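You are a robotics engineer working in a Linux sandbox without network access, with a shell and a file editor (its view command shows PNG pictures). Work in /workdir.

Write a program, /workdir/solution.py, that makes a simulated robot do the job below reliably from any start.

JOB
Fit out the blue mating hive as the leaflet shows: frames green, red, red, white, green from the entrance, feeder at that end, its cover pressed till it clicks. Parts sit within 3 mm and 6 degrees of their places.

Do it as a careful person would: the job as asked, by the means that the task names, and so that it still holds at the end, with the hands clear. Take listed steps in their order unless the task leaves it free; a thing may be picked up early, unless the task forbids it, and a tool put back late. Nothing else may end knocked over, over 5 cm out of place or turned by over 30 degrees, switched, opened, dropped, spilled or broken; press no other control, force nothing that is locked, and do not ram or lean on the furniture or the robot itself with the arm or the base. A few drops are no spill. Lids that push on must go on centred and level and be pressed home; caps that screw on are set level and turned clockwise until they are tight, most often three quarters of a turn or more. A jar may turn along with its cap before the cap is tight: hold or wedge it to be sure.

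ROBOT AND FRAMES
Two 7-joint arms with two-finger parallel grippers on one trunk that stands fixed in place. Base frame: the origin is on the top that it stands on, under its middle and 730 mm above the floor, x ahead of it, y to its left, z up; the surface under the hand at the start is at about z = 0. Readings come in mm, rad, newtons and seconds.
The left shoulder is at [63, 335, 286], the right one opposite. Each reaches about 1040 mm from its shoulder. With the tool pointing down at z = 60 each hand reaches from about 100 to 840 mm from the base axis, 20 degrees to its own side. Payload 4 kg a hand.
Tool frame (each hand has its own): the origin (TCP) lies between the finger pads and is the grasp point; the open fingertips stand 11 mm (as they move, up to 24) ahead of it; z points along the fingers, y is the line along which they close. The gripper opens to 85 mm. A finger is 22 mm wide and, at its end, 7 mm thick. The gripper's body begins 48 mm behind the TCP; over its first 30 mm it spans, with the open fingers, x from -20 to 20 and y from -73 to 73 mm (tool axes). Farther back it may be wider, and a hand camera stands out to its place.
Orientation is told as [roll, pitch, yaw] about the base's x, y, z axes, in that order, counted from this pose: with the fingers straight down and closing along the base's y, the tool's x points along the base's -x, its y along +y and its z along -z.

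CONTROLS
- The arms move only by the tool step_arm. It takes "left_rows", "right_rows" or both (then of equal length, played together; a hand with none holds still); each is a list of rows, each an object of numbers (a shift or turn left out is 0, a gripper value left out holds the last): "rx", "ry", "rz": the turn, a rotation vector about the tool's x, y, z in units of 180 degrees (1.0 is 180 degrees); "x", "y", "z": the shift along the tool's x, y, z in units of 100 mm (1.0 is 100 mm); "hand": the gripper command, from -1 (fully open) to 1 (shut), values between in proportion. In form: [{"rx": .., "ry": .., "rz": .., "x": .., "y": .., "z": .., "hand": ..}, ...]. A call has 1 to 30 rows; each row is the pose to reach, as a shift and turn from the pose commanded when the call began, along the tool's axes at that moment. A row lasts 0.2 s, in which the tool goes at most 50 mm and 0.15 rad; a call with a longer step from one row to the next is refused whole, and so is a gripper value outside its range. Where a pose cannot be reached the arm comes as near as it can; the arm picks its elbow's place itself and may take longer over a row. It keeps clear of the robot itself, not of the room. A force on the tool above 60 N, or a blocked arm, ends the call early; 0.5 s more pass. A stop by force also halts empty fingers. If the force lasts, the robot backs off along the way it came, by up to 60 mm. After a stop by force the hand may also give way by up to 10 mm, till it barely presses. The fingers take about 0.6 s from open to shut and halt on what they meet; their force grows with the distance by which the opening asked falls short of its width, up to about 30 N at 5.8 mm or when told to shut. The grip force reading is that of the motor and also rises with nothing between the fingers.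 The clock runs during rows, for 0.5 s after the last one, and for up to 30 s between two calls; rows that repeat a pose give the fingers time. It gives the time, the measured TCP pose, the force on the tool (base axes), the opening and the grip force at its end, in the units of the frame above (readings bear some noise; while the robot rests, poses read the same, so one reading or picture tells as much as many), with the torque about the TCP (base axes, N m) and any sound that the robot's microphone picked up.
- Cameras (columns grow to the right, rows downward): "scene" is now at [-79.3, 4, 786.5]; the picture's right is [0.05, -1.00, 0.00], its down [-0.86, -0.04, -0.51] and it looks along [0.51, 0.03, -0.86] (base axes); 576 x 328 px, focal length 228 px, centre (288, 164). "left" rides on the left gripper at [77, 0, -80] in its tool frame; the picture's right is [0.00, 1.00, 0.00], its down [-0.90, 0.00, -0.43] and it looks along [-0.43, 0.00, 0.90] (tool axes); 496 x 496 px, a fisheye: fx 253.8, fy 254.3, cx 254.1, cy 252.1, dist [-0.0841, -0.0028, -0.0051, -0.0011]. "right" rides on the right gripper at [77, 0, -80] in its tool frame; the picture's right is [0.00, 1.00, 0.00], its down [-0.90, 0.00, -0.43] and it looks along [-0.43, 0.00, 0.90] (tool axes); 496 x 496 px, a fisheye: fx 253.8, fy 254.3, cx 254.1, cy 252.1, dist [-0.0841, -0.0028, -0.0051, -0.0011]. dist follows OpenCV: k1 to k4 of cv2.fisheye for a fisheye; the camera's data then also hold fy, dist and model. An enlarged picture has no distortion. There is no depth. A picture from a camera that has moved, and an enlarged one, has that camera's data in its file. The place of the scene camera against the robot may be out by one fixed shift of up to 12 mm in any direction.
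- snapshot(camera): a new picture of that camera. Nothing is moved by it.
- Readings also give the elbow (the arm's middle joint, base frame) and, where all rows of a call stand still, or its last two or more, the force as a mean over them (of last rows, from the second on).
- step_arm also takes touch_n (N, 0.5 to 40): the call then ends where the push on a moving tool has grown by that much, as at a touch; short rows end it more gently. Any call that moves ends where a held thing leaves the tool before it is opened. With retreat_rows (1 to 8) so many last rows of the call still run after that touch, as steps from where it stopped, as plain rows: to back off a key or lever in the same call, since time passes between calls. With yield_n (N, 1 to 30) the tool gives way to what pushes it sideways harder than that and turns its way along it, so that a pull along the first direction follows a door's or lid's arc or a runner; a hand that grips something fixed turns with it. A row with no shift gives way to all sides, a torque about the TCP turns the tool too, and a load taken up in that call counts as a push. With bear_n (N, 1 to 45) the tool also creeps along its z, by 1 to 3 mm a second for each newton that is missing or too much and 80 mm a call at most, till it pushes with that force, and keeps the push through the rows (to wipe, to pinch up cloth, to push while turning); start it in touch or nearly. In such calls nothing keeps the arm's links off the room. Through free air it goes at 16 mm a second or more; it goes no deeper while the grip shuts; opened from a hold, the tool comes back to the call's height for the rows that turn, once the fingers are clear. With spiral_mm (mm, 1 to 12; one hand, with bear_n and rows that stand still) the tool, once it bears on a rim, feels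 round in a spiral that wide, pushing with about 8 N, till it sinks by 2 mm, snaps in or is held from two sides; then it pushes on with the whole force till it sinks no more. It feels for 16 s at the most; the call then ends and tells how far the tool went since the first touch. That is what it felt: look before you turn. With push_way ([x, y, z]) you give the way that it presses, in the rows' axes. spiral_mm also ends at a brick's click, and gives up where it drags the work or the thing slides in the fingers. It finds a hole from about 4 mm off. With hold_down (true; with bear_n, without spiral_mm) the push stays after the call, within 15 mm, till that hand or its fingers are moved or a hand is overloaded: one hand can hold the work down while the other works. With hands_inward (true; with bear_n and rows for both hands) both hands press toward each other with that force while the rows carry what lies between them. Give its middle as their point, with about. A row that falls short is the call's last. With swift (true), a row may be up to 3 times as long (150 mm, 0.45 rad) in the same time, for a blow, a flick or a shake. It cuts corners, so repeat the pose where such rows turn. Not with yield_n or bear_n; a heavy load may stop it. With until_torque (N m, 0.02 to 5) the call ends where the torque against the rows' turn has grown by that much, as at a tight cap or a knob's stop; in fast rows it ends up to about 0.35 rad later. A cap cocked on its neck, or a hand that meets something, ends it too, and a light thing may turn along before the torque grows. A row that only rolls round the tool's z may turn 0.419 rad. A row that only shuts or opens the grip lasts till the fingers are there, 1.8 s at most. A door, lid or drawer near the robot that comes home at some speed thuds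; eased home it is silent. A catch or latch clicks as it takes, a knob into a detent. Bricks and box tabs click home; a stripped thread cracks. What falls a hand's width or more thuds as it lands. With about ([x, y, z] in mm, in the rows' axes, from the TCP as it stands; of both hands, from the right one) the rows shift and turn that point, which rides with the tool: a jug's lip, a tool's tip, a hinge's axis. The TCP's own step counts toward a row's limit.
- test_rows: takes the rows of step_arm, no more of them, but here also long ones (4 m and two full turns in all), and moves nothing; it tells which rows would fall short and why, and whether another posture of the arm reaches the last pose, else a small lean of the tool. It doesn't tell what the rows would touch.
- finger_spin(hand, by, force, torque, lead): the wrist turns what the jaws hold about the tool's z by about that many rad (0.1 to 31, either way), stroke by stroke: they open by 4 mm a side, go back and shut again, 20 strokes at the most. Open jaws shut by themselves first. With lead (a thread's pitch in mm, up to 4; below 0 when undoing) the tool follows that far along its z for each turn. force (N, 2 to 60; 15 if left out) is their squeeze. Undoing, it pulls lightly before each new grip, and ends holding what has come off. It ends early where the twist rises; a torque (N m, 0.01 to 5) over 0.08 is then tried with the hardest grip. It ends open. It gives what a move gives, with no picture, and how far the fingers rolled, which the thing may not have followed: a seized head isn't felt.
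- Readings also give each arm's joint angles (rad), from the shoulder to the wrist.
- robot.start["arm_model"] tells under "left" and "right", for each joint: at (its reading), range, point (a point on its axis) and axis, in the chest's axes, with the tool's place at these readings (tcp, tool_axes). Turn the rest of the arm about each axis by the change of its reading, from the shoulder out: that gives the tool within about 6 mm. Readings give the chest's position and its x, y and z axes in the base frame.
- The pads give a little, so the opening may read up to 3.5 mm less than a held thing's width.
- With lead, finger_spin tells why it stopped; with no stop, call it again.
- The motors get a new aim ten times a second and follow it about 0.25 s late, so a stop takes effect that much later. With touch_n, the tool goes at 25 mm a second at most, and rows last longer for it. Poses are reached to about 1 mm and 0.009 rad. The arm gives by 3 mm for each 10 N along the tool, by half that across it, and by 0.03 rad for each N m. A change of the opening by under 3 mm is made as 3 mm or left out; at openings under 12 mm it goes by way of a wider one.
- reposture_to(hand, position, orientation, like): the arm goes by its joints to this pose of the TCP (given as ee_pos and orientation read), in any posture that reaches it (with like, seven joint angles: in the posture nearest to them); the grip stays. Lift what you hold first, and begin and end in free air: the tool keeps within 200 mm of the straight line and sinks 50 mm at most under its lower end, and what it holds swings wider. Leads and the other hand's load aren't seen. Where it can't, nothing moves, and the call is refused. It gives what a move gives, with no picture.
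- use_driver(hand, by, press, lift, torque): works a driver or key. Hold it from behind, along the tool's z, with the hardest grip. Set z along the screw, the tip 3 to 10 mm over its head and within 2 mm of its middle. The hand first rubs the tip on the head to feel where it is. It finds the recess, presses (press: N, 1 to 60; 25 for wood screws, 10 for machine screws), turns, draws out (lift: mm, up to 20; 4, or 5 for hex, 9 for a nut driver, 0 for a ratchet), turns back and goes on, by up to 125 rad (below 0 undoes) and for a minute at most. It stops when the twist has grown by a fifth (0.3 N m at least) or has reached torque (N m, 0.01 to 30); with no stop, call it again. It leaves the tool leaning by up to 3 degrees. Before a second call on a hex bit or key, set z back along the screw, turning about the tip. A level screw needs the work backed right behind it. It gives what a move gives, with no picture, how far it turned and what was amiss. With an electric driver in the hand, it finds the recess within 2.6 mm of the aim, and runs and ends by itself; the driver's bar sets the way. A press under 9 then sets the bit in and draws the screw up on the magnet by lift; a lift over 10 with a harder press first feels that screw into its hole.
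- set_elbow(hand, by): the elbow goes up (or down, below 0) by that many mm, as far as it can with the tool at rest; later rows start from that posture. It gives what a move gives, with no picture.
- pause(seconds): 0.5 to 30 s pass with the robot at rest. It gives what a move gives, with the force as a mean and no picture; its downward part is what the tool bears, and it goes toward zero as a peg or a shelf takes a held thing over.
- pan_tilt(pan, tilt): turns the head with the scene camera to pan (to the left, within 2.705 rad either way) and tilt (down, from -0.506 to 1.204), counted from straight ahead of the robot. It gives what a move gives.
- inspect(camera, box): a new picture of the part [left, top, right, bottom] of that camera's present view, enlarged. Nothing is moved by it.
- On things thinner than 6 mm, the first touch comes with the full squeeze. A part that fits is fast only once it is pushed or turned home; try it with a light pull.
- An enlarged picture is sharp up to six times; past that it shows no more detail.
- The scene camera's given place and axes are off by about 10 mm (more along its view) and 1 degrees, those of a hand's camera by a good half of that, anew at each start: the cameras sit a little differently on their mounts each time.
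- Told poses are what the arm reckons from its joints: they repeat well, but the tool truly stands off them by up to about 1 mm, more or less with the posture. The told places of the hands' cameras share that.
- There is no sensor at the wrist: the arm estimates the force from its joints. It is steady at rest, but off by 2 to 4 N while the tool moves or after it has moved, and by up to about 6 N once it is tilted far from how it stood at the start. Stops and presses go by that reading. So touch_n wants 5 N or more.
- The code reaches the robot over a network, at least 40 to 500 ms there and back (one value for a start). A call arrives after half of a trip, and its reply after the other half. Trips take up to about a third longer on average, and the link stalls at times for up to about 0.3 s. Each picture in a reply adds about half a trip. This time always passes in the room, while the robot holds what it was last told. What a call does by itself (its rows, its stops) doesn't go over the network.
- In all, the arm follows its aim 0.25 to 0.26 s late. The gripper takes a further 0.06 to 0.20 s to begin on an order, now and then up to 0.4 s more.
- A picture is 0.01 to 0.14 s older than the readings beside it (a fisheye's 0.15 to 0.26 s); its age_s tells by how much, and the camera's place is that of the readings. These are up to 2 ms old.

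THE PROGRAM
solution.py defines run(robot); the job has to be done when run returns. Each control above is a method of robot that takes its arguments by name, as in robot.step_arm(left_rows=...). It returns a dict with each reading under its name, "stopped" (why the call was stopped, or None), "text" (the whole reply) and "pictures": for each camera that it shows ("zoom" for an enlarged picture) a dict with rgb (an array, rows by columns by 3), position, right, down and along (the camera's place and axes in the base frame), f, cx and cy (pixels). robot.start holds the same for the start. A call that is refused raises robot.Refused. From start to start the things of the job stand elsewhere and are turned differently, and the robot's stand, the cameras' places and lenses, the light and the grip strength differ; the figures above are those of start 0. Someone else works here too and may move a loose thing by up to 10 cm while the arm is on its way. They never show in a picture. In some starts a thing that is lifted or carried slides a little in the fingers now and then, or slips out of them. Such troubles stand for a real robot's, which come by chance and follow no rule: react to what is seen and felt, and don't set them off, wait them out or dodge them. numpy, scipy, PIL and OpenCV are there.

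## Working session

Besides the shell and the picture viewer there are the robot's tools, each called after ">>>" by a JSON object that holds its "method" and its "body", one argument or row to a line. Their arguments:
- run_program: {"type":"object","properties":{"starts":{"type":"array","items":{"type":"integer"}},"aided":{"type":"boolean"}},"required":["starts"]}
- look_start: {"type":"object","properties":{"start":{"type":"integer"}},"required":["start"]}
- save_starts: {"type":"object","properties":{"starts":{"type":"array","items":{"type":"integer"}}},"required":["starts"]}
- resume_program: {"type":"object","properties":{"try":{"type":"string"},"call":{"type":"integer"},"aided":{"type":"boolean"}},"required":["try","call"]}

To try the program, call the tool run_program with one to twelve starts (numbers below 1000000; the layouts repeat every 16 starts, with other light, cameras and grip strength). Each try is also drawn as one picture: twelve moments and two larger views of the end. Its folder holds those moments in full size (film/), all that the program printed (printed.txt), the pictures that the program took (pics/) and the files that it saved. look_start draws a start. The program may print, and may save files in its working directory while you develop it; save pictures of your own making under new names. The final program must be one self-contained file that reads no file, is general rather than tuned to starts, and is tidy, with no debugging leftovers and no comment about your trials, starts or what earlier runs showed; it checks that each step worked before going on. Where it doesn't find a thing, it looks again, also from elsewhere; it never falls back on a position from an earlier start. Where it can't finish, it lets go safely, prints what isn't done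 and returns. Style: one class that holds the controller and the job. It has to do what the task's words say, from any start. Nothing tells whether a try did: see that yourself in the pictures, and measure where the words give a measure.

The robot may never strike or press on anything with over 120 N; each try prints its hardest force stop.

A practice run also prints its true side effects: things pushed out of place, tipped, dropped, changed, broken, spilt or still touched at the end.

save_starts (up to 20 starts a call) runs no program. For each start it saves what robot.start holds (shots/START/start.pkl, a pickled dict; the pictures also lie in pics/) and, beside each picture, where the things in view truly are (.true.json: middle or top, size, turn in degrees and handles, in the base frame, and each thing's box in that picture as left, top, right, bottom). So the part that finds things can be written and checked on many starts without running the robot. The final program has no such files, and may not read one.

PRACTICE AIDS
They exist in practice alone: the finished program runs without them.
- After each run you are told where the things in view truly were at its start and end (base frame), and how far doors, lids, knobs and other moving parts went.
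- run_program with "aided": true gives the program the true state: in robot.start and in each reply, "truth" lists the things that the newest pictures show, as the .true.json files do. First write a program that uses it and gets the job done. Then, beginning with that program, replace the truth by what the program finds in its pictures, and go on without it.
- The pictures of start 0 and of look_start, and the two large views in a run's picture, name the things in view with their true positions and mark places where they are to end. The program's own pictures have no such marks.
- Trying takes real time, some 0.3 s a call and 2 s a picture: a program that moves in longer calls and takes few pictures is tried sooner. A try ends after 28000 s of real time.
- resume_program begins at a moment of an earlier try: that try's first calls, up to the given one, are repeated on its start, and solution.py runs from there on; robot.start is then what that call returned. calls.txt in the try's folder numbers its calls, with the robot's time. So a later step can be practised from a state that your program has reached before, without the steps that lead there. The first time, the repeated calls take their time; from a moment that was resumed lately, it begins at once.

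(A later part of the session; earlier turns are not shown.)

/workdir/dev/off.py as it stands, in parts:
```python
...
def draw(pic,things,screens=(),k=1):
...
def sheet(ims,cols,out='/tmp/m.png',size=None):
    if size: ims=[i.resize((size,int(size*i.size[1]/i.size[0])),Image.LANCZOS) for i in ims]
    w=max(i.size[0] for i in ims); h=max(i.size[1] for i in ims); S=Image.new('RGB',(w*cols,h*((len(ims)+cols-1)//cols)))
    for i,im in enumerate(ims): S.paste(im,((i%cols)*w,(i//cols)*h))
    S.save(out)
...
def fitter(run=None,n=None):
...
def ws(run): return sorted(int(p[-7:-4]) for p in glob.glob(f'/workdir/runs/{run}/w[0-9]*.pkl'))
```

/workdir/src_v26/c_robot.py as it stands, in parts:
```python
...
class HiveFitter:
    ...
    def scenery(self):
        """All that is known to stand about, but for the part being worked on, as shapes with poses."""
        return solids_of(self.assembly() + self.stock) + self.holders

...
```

>>> {"method": "run_program", "body": {
  "starts": [36,37,38,39,40,41,42,43,44,45,46,47]
}}

```text
start 36: the program ran to its end; ended at 1028 s after 508 calls; force stops 0; side effects: none; picture: runs/026_start36/film.png
truly, at the start (base frame, mm): entrance gate middle [819.0, -234.0, 57.0], turned 135.0 degrees; foundation frame middle [580.0, -255.0, 69.0], turned 135.0 degrees; brood frame middle [654.0, -180.0, 69.0], turned 135.0 degrees; brood frame middle [555.0, -279.0, 69.0], turned 135.0 degrees; honey store frame middle [629.0, -205.0, 69.0], turned 135.0 degrees; foundation frame middle [605.0, -230.0, 69.0], turned 135.0 degrees; crown board middle [304.0, 42.0, 25.0], turned 135.0 degrees; queen cage middle [750.0, -304.0, 47.0], turned 135.0 degrees; syrup feeder middle [672.0, -382.0, 35.0], turned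 135.0 degrees; bee guard middle [460.0, 120.0, 25.0], turned 135.0 degrees; hive roof middle [170.0, 191.0, 64.0], turned 135.0 degrees; feeder cover middle [392.0, 187.0, 22.0], turned 135.0 degrees; mating hive middle [460.0, -78.0, 79.0], turned 135.0 degrees; hive leaflet middle [423.0, -454.0, 133.0], turned 139.0 degrees; hive board middle [456.0, -39.0, 60.0], turned 135.0 degrees
truly, at the end (base frame, mm): entrance gate middle [531.0, -6.0, 67.0], turned 135.0 degrees; foundation frame middle [400.0, -138.0, 87.0], turned 135.0 degrees; brood frame middle [475.0, -64.0, 87.0], turned 135.0 degrees; brood frame middle [450.0, -89.0, 87.0], turned 135.0 degrees; honey store frame middle [425.0, -113.0, 87.0], turned 135.0 degrees; foundation frame middle [499.0, -39.0, 87.0], turned 135.0 degrees; crown board middle [449.0, -89.0, 150.0], turned 135.0 degrees; queen cage middle [412.0, -125.0, 126.0], turned 135.0 degrees; syrup feeder middle [483.0, -56.0, 157.0], turned 135.0 degrees; bee guard middle [482.0, -55.0, 160.0], turned 135.0 degrees; hive roof middle [450.0, -89.0, 172.0], turned 135.0 degrees; feeder cover middle [483.0, -56.0, 183.0], turned 135.0 degrees; hive leaflet middle [423.0, -454.0, 133.0], turned 139.0 degrees
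The hive is fitted out.

start 37: the program ran to its end; ended at 1159 s after 497 calls; force stops 0; side effects: none; picture: runs/026_start37/film.png
truly, at the start (base frame, mm): entrance gate middle [819.0, -234.0, 57.0], turned 135.0 degrees; foundation frame middle [580.0, -254.0, 69.0], turned 135.0 degrees; brood frame middle [654.0, -180.0, 69.0], turned 135.0 degrees; brood frame middle [555.0, -279.0, 69.0], turned 135.0 degrees; honey store frame middle [629.0, -205.0, 69.0], turned 135.0 degrees; foundation frame middle [605.0, -230.0, 69.0], turned 135.0 degrees; crown board middle [304.0, 43.0, 25.0], turned 135.0 degrees; queen cage middle [750.0, -304.0, 47.0], turned 135.0 degrees; syrup feeder middle [672.0, -382.0, 35.0], turned 135.0 degrees; bee guard middle [460.0, 120.0, 25.0], turned 135.0 degrees; hive roof middle [170.0, 191.0, 64.0], turned 135.0 degrees; feeder cover middle [392.0, 188.0, 22.0], turned 135.0 degrees; mating hive middle [460.0, -77.0, 79.0], turned 135.0 degrees; hive board middle [456.0, -39.0, 60.0], turned 135.0 degrees; hive leaflet middle [355.0, -499.0, 133.0], turned 147.0 degrees
truly, at the end (base frame, mm): entrance gate middle [530.0, -6.0, 67.0], turned 135.0 degrees; foundation frame middle [499.0, -38.0, 87.0], turned 135.0 degrees; brood frame middle [450.0, -88.0, 87.0], turned 135.0 degrees; brood frame middle [475.0, -64.0, 87.0], turned 135.0 degrees; honey store frame middle [425.0, -113.0, 87.0], turned 135.0 degrees; foundation frame middle [400.0, -137.0, 87.0], turned 135.0 degrees; crown board middle [449.0, -87.0, 150.0], turned 135.0 degrees; queen cage middle [412.0, -124.0, 126.0], turned 135.0 degrees; bee guard middle [483.0, -54.0, 160.0], turned 135.0 degrees; hive roof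 middle [450.0, -88.0, 172.0], turned -45.0 degrees; feeder cover middle [483.0, -54.0, 183.0], turned 135.0 degrees; hive leaflet middle [355.0, -499.0, 133.0], turned 147.0 degrees
The hive is fitted out.

start 38: the program ran to its end; ended at 1074 s after 508 calls; force stops 0; side effects: none; picture: runs/026_start38/film.png
truly, at the start (base frame, mm): entrance gate middle [819.0, -234.0, 57.0], turned 135.0 degrees; foundation frame middle [580.0, -254.0, 69.0], turned 135.0 degrees; brood frame middle [654.0, -180.0, 69.0], turned 135.0 degrees; brood frame middle [555.0, -279.0, 69.0], turned 135.0 degrees; honey store frame middle [629.0, -205.0, 69.0], turned 135.0 degrees; foundation frame middle [605.0, -230.0, 69.0], turned 135.0 degrees; crown board middle [304.0, 43.0, 25.0], turned 135.0 degrees; queen cage middle [750.0, -304.0, 47.0], turned 135.0 degrees; syrup feeder middle [672.0, -382.0, 35.0], turned 135.0 degrees; bee guard middle [460.0, 120.0, 25.0], turned 135.0 degrees; hive roof middle [170.0, 191.0, 64.0], turned 135.0 degrees; feeder cover middle [392.0, 188.0, 22.0], turned 135.0 degrees; mating hive middle [460.0, -77.0, 79.0], turned 135.0 degrees; hive leaflet middle [471.0, -485.0, 133.0], turned 136.0 degrees; hive board middle [456.0, -39.0, 60.0], turned 135.0 degrees
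truly, at the end (base frame, mm): entrance gate middle [530.0, -6.0, 67.0], turned 135.0 degrees; foundation frame middle [400.0, -138.0, 87.0], turned 135.0 degrees; brood frame middle [450.0, -88.0, 87.0], turned 135.0 degrees; brood frame middle [474.0, -63.0, 87.0], turned 135.0 degrees; honey store frame middle [425.0, -113.0, 87.0], turned 135.0 degrees; foundation frame middle [499.0, -39.0, 87.0], turned 135.0 degrees; crown board middle [450.0, -88.0, 150.0], turned 135.0 degrees; queen cage middle [413.0, -124.0, 126.0], turned 135.0 degrees; syrup feeder middle [484.0, -54.0, 157.0], turned 135.0 degrees; bee guard middle [484.0, -55.0, 160.0], turned 141.0 degrees; hive roof middle [450.0, -88.0, 172.0], turned -45.0 degrees; feeder cover middle [484.0, -54.0, 183.0], turned 135.0 degrees; hive leaflet middle [471.0, -485.0, 133.0], turned 136.0 degrees
The hive is fitted out.

start 39: the program ran to its end; ended at 1021 s after 533 calls; force stops 0; side effects: none; picture: runs/026_start39/film.png
truly, at the start (base frame, mm): entrance gate middle [819.0, -234.0, 57.0], turned 135.0 degrees; foundation frame middle [580.0, -254.0, 69.0], turned 135.0 degrees; brood frame middle [654.0, -180.0, 69.0], turned 135.0 degrees; brood frame middle [555.0, -279.0, 69.0], turned 135.0 degrees; honey store frame middle [629.0, -205.0, 69.0], turned 135.0 degrees; foundation frame middle [605.0, -230.0, 69.0], turned 135.0 degrees; crown board middle [304.0, 43.0, 25.0], turned 135.0 degrees; queen cage middle [750.0, -304.0, 47.0], turned 135.0 degrees; syrup feeder middle [672.0, -382.0, 35.0], turned 135.0 degrees; bee guard middle [460.0, 120.0, 25.0], turned 135.0 degrees; hive roof middle [170.0, 191.0, 64.0], turned 135.0 degrees; feeder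 cover middle [392.0, 188.0, 22.0], turned 135.0 degrees; mating hive middle [460.0, -77.0, 79.0], turned 135.0 degrees; hive board middle [456.0, -39.0, 60.0], turned 135.0 degrees; hive leaflet middle [466.0, -521.0, 133.0], turned 125.0 degrees
truly, at the end (base frame, mm): entrance gate middle [531.0, -7.0, 67.0], turned 135.0 degrees; foundation frame middle [498.0, -39.0, 87.0], turned 135.0 degrees; brood frame middle [474.0, -64.0, 87.0], turned 135.0 degrees; brood frame middle [449.0, -89.0, 87.0], turned 135.0 degrees; honey store frame middle [425.0, -114.0, 87.0], turned 135.0 degrees; foundation frame middle [400.0, -138.0, 87.0], turned 135.0 degrees; crown board middle [449.0, -88.0, 150.0], turned 135.0 degrees; queen cage middle [412.0, -126.0, 126.0], turned 135.0 degrees; syrup feeder middle [482.0, -56.0, 157.0], turned 135.0 degrees; bee guard middle [482.0, -56.0, 160.0], turned 136.0 degrees; hive roof middle [449.0, -88.0, 172.0], turned -45.0 degrees; feeder cover middle [482.0, -56.0, 183.0], turned 135.0 degrees; hive leaflet middle [466.0, -521.0, 133.0], turned 125.0 degrees
The hive is fitted out.

start 40: the program ran to its end; ended at 1185 s after 568 calls; force stops 0; side effects: none; picture: runs/026_start40/film.png
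truly, at the start (base frame, mm): entrance gate middle [819.0, -234.0, 57.0], turned 135.0 degrees; foundation frame middle [580.0, -255.0, 69.0], turned 135.0 degrees; brood frame middle [654.0, -180.0, 69.0], turned 135.0 degrees; brood frame middle [555.0, -279.0, 69.0], turned 135.0 degrees; honey store frame middle [629.0, -205.0, 69.0], turned 135.0 degrees; foundation frame middle [605.0, -230.0, 69.0], turned 135.0 degrees; crown board middle [304.0, 42.0, 25.0], turned 135.0 degrees; queen cage middle [750.0, -304.0, 47.0], turned 135.0 degrees; syrup feeder middle [672.0, -382.0, 35.0], turned 135.0 degrees; bee guard middle [460.0, 120.0, 25.0], turned 135.0 degrees; hive roof middle [170.0, 191.0, 64.0], turned 135.0 degrees; feeder cover middle [392.0, 187.0, 22.0], turned 135.0 degrees; mating hive middle [460.0, -78.0, 79.0], turned 135.0 degrees; hive board middle [456.0, -39.0, 60.0], turned 135.0 degrees; hive leaflet middle [436.0, -524.0, 133.0], turned 137.0 degrees
truly, at the end (base frame, mm): entrance gate middle [530.0, -7.0, 67.0], turned 135.0 degrees; foundation frame middle [400.0, -138.0, 87.0], turned 135.0 degrees; brood frame middle [474.0, -64.0, 87.0], turned 135.0 degrees; brood frame middle [449.0, -88.0, 87.0], turned 135.0 degrees; honey store frame middle [424.0, -113.0, 87.0], turned 135.0 degrees; foundation frame middle [498.0, -38.0, 87.0], turned 135.0 degrees; crown board middle [449.0, -88.0, 150.0], turned 135.0 degrees; queen cage middle [412.0, -125.0, 126.0], turned 135.0 degrees; syrup feeder middle [483.0, -55.0, 157.0], turned 135.0 degrees; bee guard middle [483.0, -55.0, 160.0], turned 135.0 degrees; hive roof middle [449.0, -88.0, 172.0], turned -45.0 degrees; feeder cover middle [483.0, -55.0, 183.0], turned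 135.0 degrees; hive leaflet middle [436.0, -524.0, 133.0], turned 137.0 degrees
The hive is fitted out.

start 41: the program ran to its end; ended at 1497 s after 571 calls; force stops 0; side effects: none; picture: runs/026_start41/film.png
truly, at the start (base frame, mm): entrance gate middle [819.0, -234.0, 57.0], turned 135.0 degrees; foundation frame middle [580.0, -254.0, 69.0], turned 135.0 degrees; brood frame middle [654.0, -180.0, 69.0], turned 135.0 degrees; brood frame middle [555.0, -279.0, 69.0], turned 135.0 degrees; honey store frame middle [629.0, -205.0, 69.0], turned 135.0 degrees; foundation frame middle [605.0, -230.0, 69.0], turned 135.0 degrees; crown board middle [304.0, 43.0, 25.0], turned 135.0 degrees; queen cage middle [750.0, -304.0, 47.0], turned 135.0 degrees; syrup feeder middle [672.0, -382.0, 35.0], turned 135.0 degrees; bee guard middle [460.0, 120.0, 25.0], turned 135.0 degrees; hive roof middle [170.0, 191.0, 64.0], turned 135.0 degrees; feeder cover middle [392.0, 188.0, 22.0], turned 135.0 degrees; mating hive middle [460.0, -77.0, 79.0], turned 135.0 degrees; hive leaflet middle [443.0, -518.0, 133.0], turned 137.0 degrees; hive board middle [456.0, -39.0, 60.0], turned 135.0 degrees
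truly, at the end (base frame, mm): entrance gate middle [530.0, -6.0, 67.0], turned 135.0 degrees; foundation frame middle [400.0, -138.0, 87.0], turned 135.0 degrees; brood frame middle [450.0, -88.0, 87.0], turned 135.0 degrees; brood frame middle [474.0, -65.0, 87.0], turned 135.0 degrees; honey store frame middle [425.0, -114.0, 87.0], turned 135.0 degrees; foundation frame middle [499.0, -39.0, 87.0], turned 135.0 degrees; crown board middle [449.0, -89.0, 150.0], turned 135.0 degrees; queen cage middle [412.0, -127.0, 126.0], turned 125.0 degrees; bee guard middle [483.0, -56.0, 160.0], turned 135.0 degrees; hive roof middle [449.0, -89.0, 172.0], turned -45.0 degrees; feeder cover middle [483.0, -56.0, 183.0], turned 135.0 degrees; hive leaflet middle [443.0, -518.0, 133.0], turned 137.0 degrees
The hive is fitted out.

start 42: the program ran to its end; ended at 1314 s after 558 calls; force stops 0; side effects: none; picture: runs/026_start42/film.png
truly, at the start (base frame, mm): entrance gate middle [819.0, -234.0, 57.0], turned 135.0 degrees; foundation frame middle [580.0, -255.0, 69.0], turned 135.0 degrees; brood frame middle [654.0, -180.0, 69.0], turned 135.0 degrees; brood frame middle [555.0, -279.0, 69.0], turned 135.0 degrees; honey store frame middle [629.0, -205.0, 69.0], turned 135.0 degrees; foundation frame middle [605.0, -230.0, 69.0], turned 135.0 degrees; crown board middle [304.0, 42.0, 25.0], turned 135.0 degrees; queen cage middle [750.0, -304.0, 47.0], turned 135.0 degrees; syrup feeder middle [672.0, -382.0, 35.0], turned 135.0 degrees; bee guard middle [460.0, 120.0, 25.0], turned 135.0 degrees; hive roof middle [170.0, 191.0, 64.0], turned 135.0 degrees; feeder cover middle [392.0, 187.0, 22.0], turned 135.0 degrees; mating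 hive middle [460.0, -78.0, 79.0], turned 135.0 degrees; hive board middle [456.0, -39.0, 60.0], turned 135.0 degrees; hive leaflet middle [404.0, -512.0, 133.0], turned 138.0 degrees
truly, at the end (base frame, mm): entrance gate middle [531.0, -6.0, 67.0], turned 135.0 degrees; foundation frame middle [499.0, -38.0, 87.0], turned 135.0 degrees; brood frame middle [450.0, -89.0, 87.0], turned 135.0 degrees; brood frame middle [475.0, -64.0, 87.0], turned 135.0 degrees; honey store frame middle [425.0, -113.0, 87.0], turned 135.0 degrees; foundation frame middle [400.0, -138.0, 87.0], turned 135.0 degrees; crown board middle [449.0, -88.0, 150.0], turned 135.0 degrees; syrup feeder middle [483.0, -55.0, 157.0], turned 135.0 degrees; bee guard middle [482.0, -55.0, 160.0], turned 135.0 degrees; hive roof middle [450.0, -88.0, 172.0], turned -45.0 degrees; feeder cover middle [483.0, -55.0, 183.0], turned 138.0 degrees; hive leaflet middle [404.0, -512.0, 133.0], turned 138.0 degrees
The hive is fitted out.

start 43: the program ran to its end; ended at 1376 s after 568 calls; force stops 0; side effects: none; picture: runs/026_start43/film.png
truly, at the start (base frame, mm): entrance gate middle [819.0, -234.0, 57.0], turned 135.0 degrees; foundation frame middle [580.0, -255.0, 69.0], turned 135.0 degrees; brood frame middle [654.0, -180.0, 69.0], turned 135.0 degrees; brood frame middle [555.0, -279.0, 69.0], turned 135.0 degrees; honey store frame middle [629.0, -205.0, 69.0], turned 135.0 degrees; foundation frame middle [605.0, -230.0, 69.0], turned 135.0 degrees; crown board middle [304.0, 42.0, 25.0], turned 135.0 degrees; queen cage middle [750.0, -304.0, 47.0], turned 135.0 degrees; syrup feeder middle [672.0, -382.0, 35.0], turned 135.0 degrees; bee guard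 middle [460.0, 120.0, 25.0], turned 135.0 degrees; hive roof middle [170.0, 191.0, 64.0], turned 135.0 degrees; feeder cover middle [392.0, 187.0, 22.0], turned 135.0 degrees; mating hive middle [460.0, -78.0, 79.0], turned 135.0 degrees; hive leaflet middle [397.0, -507.0, 133.0], turned 140.0 degrees; hive board middle [456.0, -39.0, 60.0], turned 135.0 degrees
truly, at the end (base frame, mm): entrance gate middle [530.0, -6.0, 67.0], turned 135.0 degrees; foundation frame middle [400.0, -138.0, 87.0], turned 135.0 degrees; brood frame middle [474.0, -64.0, 87.0], turned 135.0 degrees; honey store frame middle [425.0, -113.0, 87.0], turned 135.0 degrees; foundation frame middle [499.0, -39.0, 87.0], turned 135.0 degrees; crown board middle [450.0, -88.0, 150.0], turned 135.0 degrees; bee guard middle [484.0, -55.0, 160.0], turned 135.0 degrees; hive roof middle [451.0, -88.0, 172.0], turned -45.0 degrees; feeder cover middle [483.0, -55.0, 183.0], turned 135.0 degrees; hive leaflet middle [397.0, -507.0, 133.0], turned 140.0 degrees
The hive is fitted out.

start 44: the program ran to its end; ended at 1034 s after 526 calls; force stops 0; side effects: none; picture: runs/026_start44/film.png
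truly, at the start (base frame, mm): entrance gate middle [819.0, -234.0, 57.0], turned 135.0 degrees; foundation frame middle [580.0, -254.0, 69.0], turned 135.0 degrees; brood frame middle [654.0, -180.0, 69.0], turned 135.0 degrees; brood frame middle [555.0, -279.0, 69.0], turned 135.0 degrees; honey store frame middle [629.0, -205.0, 69.0], turned 135.0 degrees; foundation frame middle [605.0, -230.0, 69.0], turned 135.0 degrees; crown board middle [304.0, 43.0, 25.0], turned 135.0 degrees; queen cage middle [750.0, -304.0, 47.0], turned 135.0 degrees; syrup feeder middle [672.0, -382.0, 35.0], turned 135.0 degrees; bee guard middle [460.0, 120.0, 25.0], turned 135.0 degrees; hive roof middle [170.0, 191.0, 64.0], turned 135.0 degrees; feeder cover middle [392.0, 188.0, 22.0], turned 135.0 degrees; hive leaflet middle [417.0, -474.0, 133.0], turned 128.0 degrees; mating hive middle [460.0, -77.0, 79.0], turned 135.0 degrees; hive board middle [456.0, -39.0, 60.0], turned 135.0 degrees
truly, at the end (base frame, mm): entrance gate middle [530.0, -6.0, 67.0], turned 135.0 degrees; foundation frame middle [400.0, -138.0, 87.0], turned 135.0 degrees; brood frame middle [475.0, -63.0, 87.0], turned 135.0 degrees; brood frame middle [450.0, -88.0, 87.0], turned 135.0 degrees; honey store frame middle [425.0, -113.0, 87.0], turned 135.0 degrees; foundation frame middle [499.0, -39.0, 87.0], turned 135.0 degrees; crown board middle [449.0, -87.0, 150.0], turned 135.0 degrees; queen cage middle [413.0, -124.0, 126.0], turned 135.0 degrees; syrup feeder middle [483.0, -55.0, 157.0], turned 135.0 degrees; bee guard middle [483.0, -55.0, 160.0], turned 136.0 degrees; hive roof middle [450.0, -88.0, 172.0], turned -45.0 degrees; feeder cover middle [483.0, -55.0, 183.0], turned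 136.0 degrees; hive leaflet middle [417.0, -474.0, 133.0], turned 128.0 degrees
The hive is fitted out.

start 45: the program ran to its end; ended at 1105 s after 510 calls; force stops 0; side effects: none; picture: runs/026_start45/film.png
truly, at the start (base frame, mm): entrance gate middle [819.0, -234.0, 57.0], turned 135.0 degrees; foundation frame middle [580.0, -255.0, 69.0], turned 135.0 degrees; brood frame middle [654.0, -180.0, 69.0], turned 135.0 degrees; brood frame middle [555.0, -279.0, 69.0], turned 135.0 degrees; honey store frame middle [629.0, -205.0, 69.0], turned 135.0 degrees; foundation frame middle [605.0, -230.0, 69.0], turned 135.0 degrees; crown board middle [304.0, 42.0, 25.0], turned 135.0 degrees; queen cage middle [750.0, -304.0, 47.0], turned 135.0 degrees; syrup feeder middle [672.0, -382.0, 35.0], turned 135.0 degrees; bee guard middle [460.0, 120.0, 25.0], turned 135.0 degrees; hive roof middle [170.0, 191.0, 64.0], turned 135.0 degrees; feeder cover middle [392.0, 187.0, 22.0], turned 135.0 degrees; mating hive middle [460.0, -78.0, 79.0], turned 135.0 degrees; hive leaflet middle [507.0, -498.0, 133.0], turned 135.0 degrees; hive board middle [456.0, -39.0, 60.0], turned 135.0 degrees
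truly, at the end (base frame, mm): entrance gate middle [530.0, -6.0, 67.0], turned 135.0 degrees; foundation frame middle [498.0, -39.0, 87.0], turned 135.0 degrees; brood frame middle [449.0, -88.0, 87.0], turned 135.0 degrees; honey store frame middle [424.0, -113.0, 87.0], turned 135.0 degrees; foundation frame middle [400.0, -138.0, 87.0], turned 135.0 degrees; crown board middle [449.0, -88.0, 150.0], turned 135.0 degrees; syrup feeder middle [482.0, -54.0, 157.0], turned 135.0 degrees; bee guard middle [481.0, -54.0, 160.0], turned 135.0 degrees; hive roof middle [449.0, -88.0, 172.0], turned -45.0 degrees; feeder cover middle [482.0, -54.0, 183.0], turned 135.0 degrees; hive leaflet middle [507.0, -498.0, 133.0], turned 135.0 degrees
The hive is fitted out.

start 46: the program ran to its end; ended at 1303 s after 562 calls; force stops 0; side effects: none; picture: runs/026_start46/film.png
truly, at the start (base frame, mm): entrance gate middle [819.0, -234.0, 57.0], turned 135.0 degrees; foundation frame middle [580.0, -254.0, 69.0], turned 135.0 degrees; brood frame middle [654.0, -180.0, 69.0], turned 135.0 degrees; brood frame middle [555.0, -279.0, 69.0], turned 135.0 degrees; honey store frame middle [629.0, -205.0, 69.0], turned 135.0 degrees; foundation frame middle [605.0, -230.0, 69.0], turned 135.0 degrees; crown board middle [304.0, 43.0, 25.0], turned 135.0 degrees; queen cage middle [750.0, -304.0, 47.0], turned 135.0 degrees; syrup feeder middle [672.0, -382.0, 35.0], turned 135.0 degrees; bee guard middle [460.0, 120.0, 25.0], turned 135.0 degrees; hive roof middle [170.0, 191.0, 64.0], turned 135.0 degrees; feeder cover middle [392.0, 188.0, 22.0], turned 135.0 degrees; hive leaflet middle [373.0, -513.0, 133.0], turned 146.0 degrees;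 mating hive middle [460.0, -77.0, 79.0], turned 135.0 degrees; hive board middle [456.0, -39.0, 60.0], turned 135.0 degrees
truly, at the end (base frame, mm): entrance gate middle [530.0, -6.0, 67.0], turned 135.0 degrees; foundation frame middle [400.0, -138.0, 87.0], turned 135.0 degrees; brood frame middle [449.0, -89.0, 87.0], turned 135.0 degrees; honey store frame middle [425.0, -113.0, 87.0], turned 135.0 degrees; foundation frame middle [499.0, -39.0, 87.0], turned 135.0 degrees; crown board middle [449.0, -88.0, 150.0], turned 135.0 degrees; syrup feeder middle [483.0, -56.0, 157.0], turned 135.0 degrees; bee guard middle [483.0, -56.0, 160.0], turned 136.0 degrees; hive roof middle [450.0, -88.0, 172.0], turned -45.0 degrees; feeder cover middle [483.0, -56.0, 183.0], turned 135.0 degrees; hive leaflet middle [373.0, -513.0, 133.0], turned 146.0 degrees
The hive is fitted out.

start 47: the program ran to its end; ended at 369 s after 104 calls; force stops 0; side effects: none; picture: runs/026_start47/film.png
truly, at the start (base frame, mm): entrance gate middle [819.0, -234.0, 57.0], turned 135.0 degrees; foundation frame middle [580.0, -254.0, 69.0], turned 135.0 degrees; brood frame middle [654.0, -180.0, 69.0], turned 135.0 degrees; brood frame middle [555.0, -279.0, 69.0], turned 135.0 degrees; honey store frame middle [629.0, -205.0, 69.0], turned 135.0 degrees; foundation frame middle [605.0, -230.0, 69.0], turned 135.0 degrees; crown board middle [304.0, 43.0, 25.0], turned 135.0 degrees; queen cage middle [750.0, -304.0, 47.0], turned 135.0 degrees; syrup feeder middle [672.0, -382.0, 35.0], turned 135.0 degrees; bee guard middle [460.0, 120.0, 25.0], turned 135.0 degrees; hive roof middle [170.0, 191.0, 64.0], turned 135.0 degrees; feeder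 cover middle [392.0, 188.0, 22.0], turned 135.0 degrees; mating hive middle [460.0, -77.0, 79.0], turned 135.0 degrees; hive board middle [456.0, -39.0, 60.0], turned 135.0 degrees; hive leaflet middle [364.0, -482.0, 133.0], turned 127.0 degrees
truly, at the end (base frame, mm): entrance gate middle [530.0, -6.0, 67.0], turned 135.0 degrees; foundation frame middle [580.0, -254.0, 69.0], turned 135.0 degrees; brood frame middle [654.0, -180.0, 69.0], turned 135.0 degrees; brood frame middle [555.0, -279.0, 69.0], turned 135.0 degrees; honey store frame middle [629.0, -205.0, 69.0], turned 135.0 degrees; foundation frame middle [490.0, -265.0, 62.0], turned 135.0 degrees; crown board middle [304.0, 43.0, 25.0], turned 135.0 degrees; queen cage middle [750.0, -304.0, 47.0], turned 135.0 degrees; syrup feeder middle [672.0, -382.0, 35.0], turned 135.0 degrees; bee guard middle [460.0, 120.0, 25.0], turned 135.0 degrees; hive roof middle [170.0, 191.0, 64.0], turned 135.0 degrees; feeder cover middle [392.0, 188.0, 22.0], turned 135.0 degrees; hive leaflet middle [364.0, -482.0, 133.0], turned 127.0 degrees
Stopped, as the green frame lies where no hand can take it. Not fitted: green frame, red frame, red frame, white frame, green frame, crown board, queen cage, feeder, bee guard, feeder cover, roof.
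```

```bash
cd /workdir && python3 dev/anom.py 026 | grep -v "refused\|TRAVEL\|MOVE SHORT\|insert #\|MISSING\|thud\|fitted out\|cpu [0-9]*\.[0-9]" | cut -c1-165; grep -h -A3 "FOUND roof" runs/026_start3[67]/log.txt | grep "plan\|FOUND" | cut -c1-200
```

```text
== 026_start36
entran 224.3 #68 step_arm {'bear_n': 10, 'spiral_mm': 3} stopped in row 1 (right hand): it sank and bears again, or is held from two sides []
== 026_start37
entran 183.1 FOUND entrance gate #41 [39, 41] sup 0.93 ev 168 [396.07 105.78 10.87 -0.02 -0.01 0.31] cpu 5 after 3 looks
== 026_start38
bee gu 846.9 take #392 False 0.65 [-110.61 115.86 11.9 -0. -0. -0.02] 42.4 0.1
== 026_start39
entran 205.0 watch #69 True sup 0.60 0.87 hive [30.01 -42.5 11.42 0.31] rel [-0.23 101.81 55.99 -0.02 0.47 -0.09] slide [1. -0.19 -1.23 0.43 0.32 0.43]
feeder 876.5 take #455 False 0.67 [-205.78 113.97 10.57 -0. -0. 0.33] 38.3 0.1
== 026_start40
entran 169.3 FOUND entrance gate #41 [39, 41] sup 0.93 ev 168 [394.66 105.24 11.86 -0.01 -0. -0.37] cpu 4 after 3 looks
white  522.5 CONFIRM #237 white frame False
white  602.6 FOUND white frame #251 [241, 243, 245, 247, 249, 251] fallen sup 0.77 ev 338 [29.49 -74.35 38.34 0.38 -0.25 179.46] cpu 30 after 2 looks
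crown  763.3 take #334 False 0.68 [-165.01 -49.56 12.23 -0. 0. -0.52] 26.5 0.1
== 026_start41
red fr 375.6 #127 step_arm {} stopped in row 4 (right hand): the held thing left the tool []
red fr 455.5 FOUND red frame #143 [133, 135, 137, 139, 141, 143] fallen sup 0.94 ev 482 [241.35 -100.68 20.24 -0.3 -0.1 0.] cpu 30 after 2 looks
white  664.8 #231 step_arm {} stopped in row 11 (right hand): the held thing left the tool []
white  746.2 FOUND white frame #247 [237, 239, 241, 243, 245, 247] fallen sup 0.98 ev 825 [42.88 -71.39 110.12 36.5 48.9 -163.87] cpu 30 after 2 looks
feeder 1176.1 FOUND feeder #423 [413, 415, 417, 419, 421, 423] fallen sup 0.98 ev 1041 [394.06 -88.75 18.23 -0.01 0.02 -0.06] cpu 23 after 2 looks
roof   1483.8 watch #569 True sup 0.61 0.79 hive [30.18 -40.48 13.2 0.08] rel [0.27 -0.1 107.89 -0.65 -0.47 -0.01] slide
== 026_start42
entran 228.3 #68 step_arm {'bear_n': 10, 'spiral_mm': 3} stopped in row 1 (right hand): it sank and bears again, or is held from two sides []
red fr 352.8 #132 step_arm {} stopped in row 7 (right hand): the held thing left the tool []
red fr 434.6 FOUND red frame #149 [139, 141, 143, 145, 147, 149] fallen sup 0.97 ev 533 [237.07 -99.42 18.89 0.57 0.15 -0.61] cpu 31 after 2 looks
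red fr 554.2 watch #201 True sup 0.94 0.91 hive [29.8 -40.54 11.92 -0.51] rel [-0.2 0.44 146.21 -0.23 -0.02 179.75] slide [-0.54 0.14 3.94 -0.27 0.02 0.3]
crown  771.5 #306 step_arm {} stopped in row 8 (left hand): the held thing left the tool []
crown  852.2 FOUND crown board #323 [313, 315, 317, 319, 321, 323] fallen sup 0.95 ev 1272 [-164.92 -51.33 11.16 0.09 0.24 -0.98] cpu 37 after 2 looks
crown  890.6 watch #339 True sup 0.98 0.79 hive [29.56 -39.95 11.97 -0.52] rel [0.88 -0.15 147.27 -0.19 -0.01 -0.45] slide [0.75 0. 2.56 -0.04 -0.08 0.46]
feeder 1158.0 take #480 False 0.64 [-206.22 114.97 11.45 0. -0. -0.51] 38.4 0.0
== 026_start43
       160.7 survey [45, 46, 47, 48, 49, 50]
entran 369.1 FOUND entrance gate #92 [84, 86, 88, 90, 92] sup 0.97 ev 353 [395.21 104.52 10.28 -0.08 -0.05 -0.04] cpu 63 after 15 looks
white  703.8 #253 step_arm {} stopped in row 7 (right hand): the held thing left the tool []
white  786.3 FOUND white frame #270 [260, 262, 264, 266, 268, 270] fallen sup 0.98 ev 574 [240.59 4.37 19.48 -0.15 0.02 -0.69] cpu 30 after 2 looks
== 026_start44
       165.6 survey [43, 44, 45, 46, 47, 48]
entran 208.3 FOUND entrance gate #64 [62, 64] sup 0.93 ev 163 [395.43 105.79 12.01 -0.02 -0.01 -0.11] cpu 7 after 9 looks
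== 026_start45
entran 216.6 watch #61 True sup 0.59 0.94 hive [29.88 -40.96 13.43 0.] rel [-1.84 102.4 55.15 1.04 0.57 -0.39] slide [0.47 0.05 -1.02 0.48 1.05 0.79]
entran 219.4 REFIND hive [30.11 -42.17 13.57 -0.06 0. 0.15]
entran 219.4 watch #65 True sup 0.57 0.92 hive [29.84 -40.93 13.87 -0.] rel [-0.24 101.65 53.97 0.46 0.38 -0.31] slide [-0.33 0.73 0.23 0.08 0.18 0.03]
== 026_start46
green  595.4 #255 step_arm {} stopped in row 10 (right hand): the held thing left the tool []
green  675.6 FOUND green frame #271 [261, 263, 265, 267, 269, 271] fallen sup 0.96 ev 772 [52.56 -100.96 103.7 -46.91 -20.15 167.15] cpu 31 after 2 looks
feeder 1074.1 #473 step_arm {} stopped in row 9 (left hand): the held thing left the tool []
feeder 1149.1 FOUND feeder cover #490 [480, 482, 484, 486, 488, 490] fallen sup 0.92 ev 751 [-204.41 115.39 11.99 0.07 -0.1 -0.06] cpu 22 after 2 looks
roof   1267.8 watch #544 True sup 0.79 0.87 hive [30.77 -39.82 12.73 -0.03] rel [1.6 0.42 188.53 0.22 -0.6 0.14] slide [-0.11 -0.04 10.91 -0.61 0.27 -0.]
== 026_start47
green  281.1 #87 step_arm {} stopped in row 6 (right hand): the held thing left the tool []
green  363.4 FOUND green frame #103 [93, 95, 97, 99, 101, 103] fallen sup 0.72 ev 162 [183.75 -136.24 111.65 -0.92 -179.98 0.03] cpu 24 after 2 looks
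green  Stopped, as the green frame lies where no hand can take it. Not fitted: green frame, red frame, red frame, white frame, green frame, crown board, queen cage, 
 961.8 FOUND roof #475 [473, 475]  sup 0.96 ev 327 [-364.57  -39.84   12.69   -0.03   -0.01  179.85] cpu 1
 961.8 plan right  pinch [0] tool yaw -135 slant 0.0 up [-364.57  -39.84  212.57] over [ 30.48 -40.33 212.57  -0.25   0.13 179.77] cpu 1
1084.0 FOUND roof #464 [462, 464]  sup 0.91 ev 293 [-364.11  -39.77   11.81   -0.04    0.01  179.92] cpu 1
1084.0 plan right  pinch [0] tool yaw 45 slant 0.0 up [-364.11  -39.77  212.06] over [ 30.45 -39.75 212.06   0.02  -0.13   0.03] cpu 0
```

```bash
cd /workdir && python3 - <<'E'
exec(open('/workdir/dev/off.py').read())
r='026_start47'; s=fitter(r,ws(r)[-1])
sheet([draw(p,[s.thing],s.scenery()) for p in s.pics],3,'/tmp/v.png',430)
E
```

```text
(no output)
```

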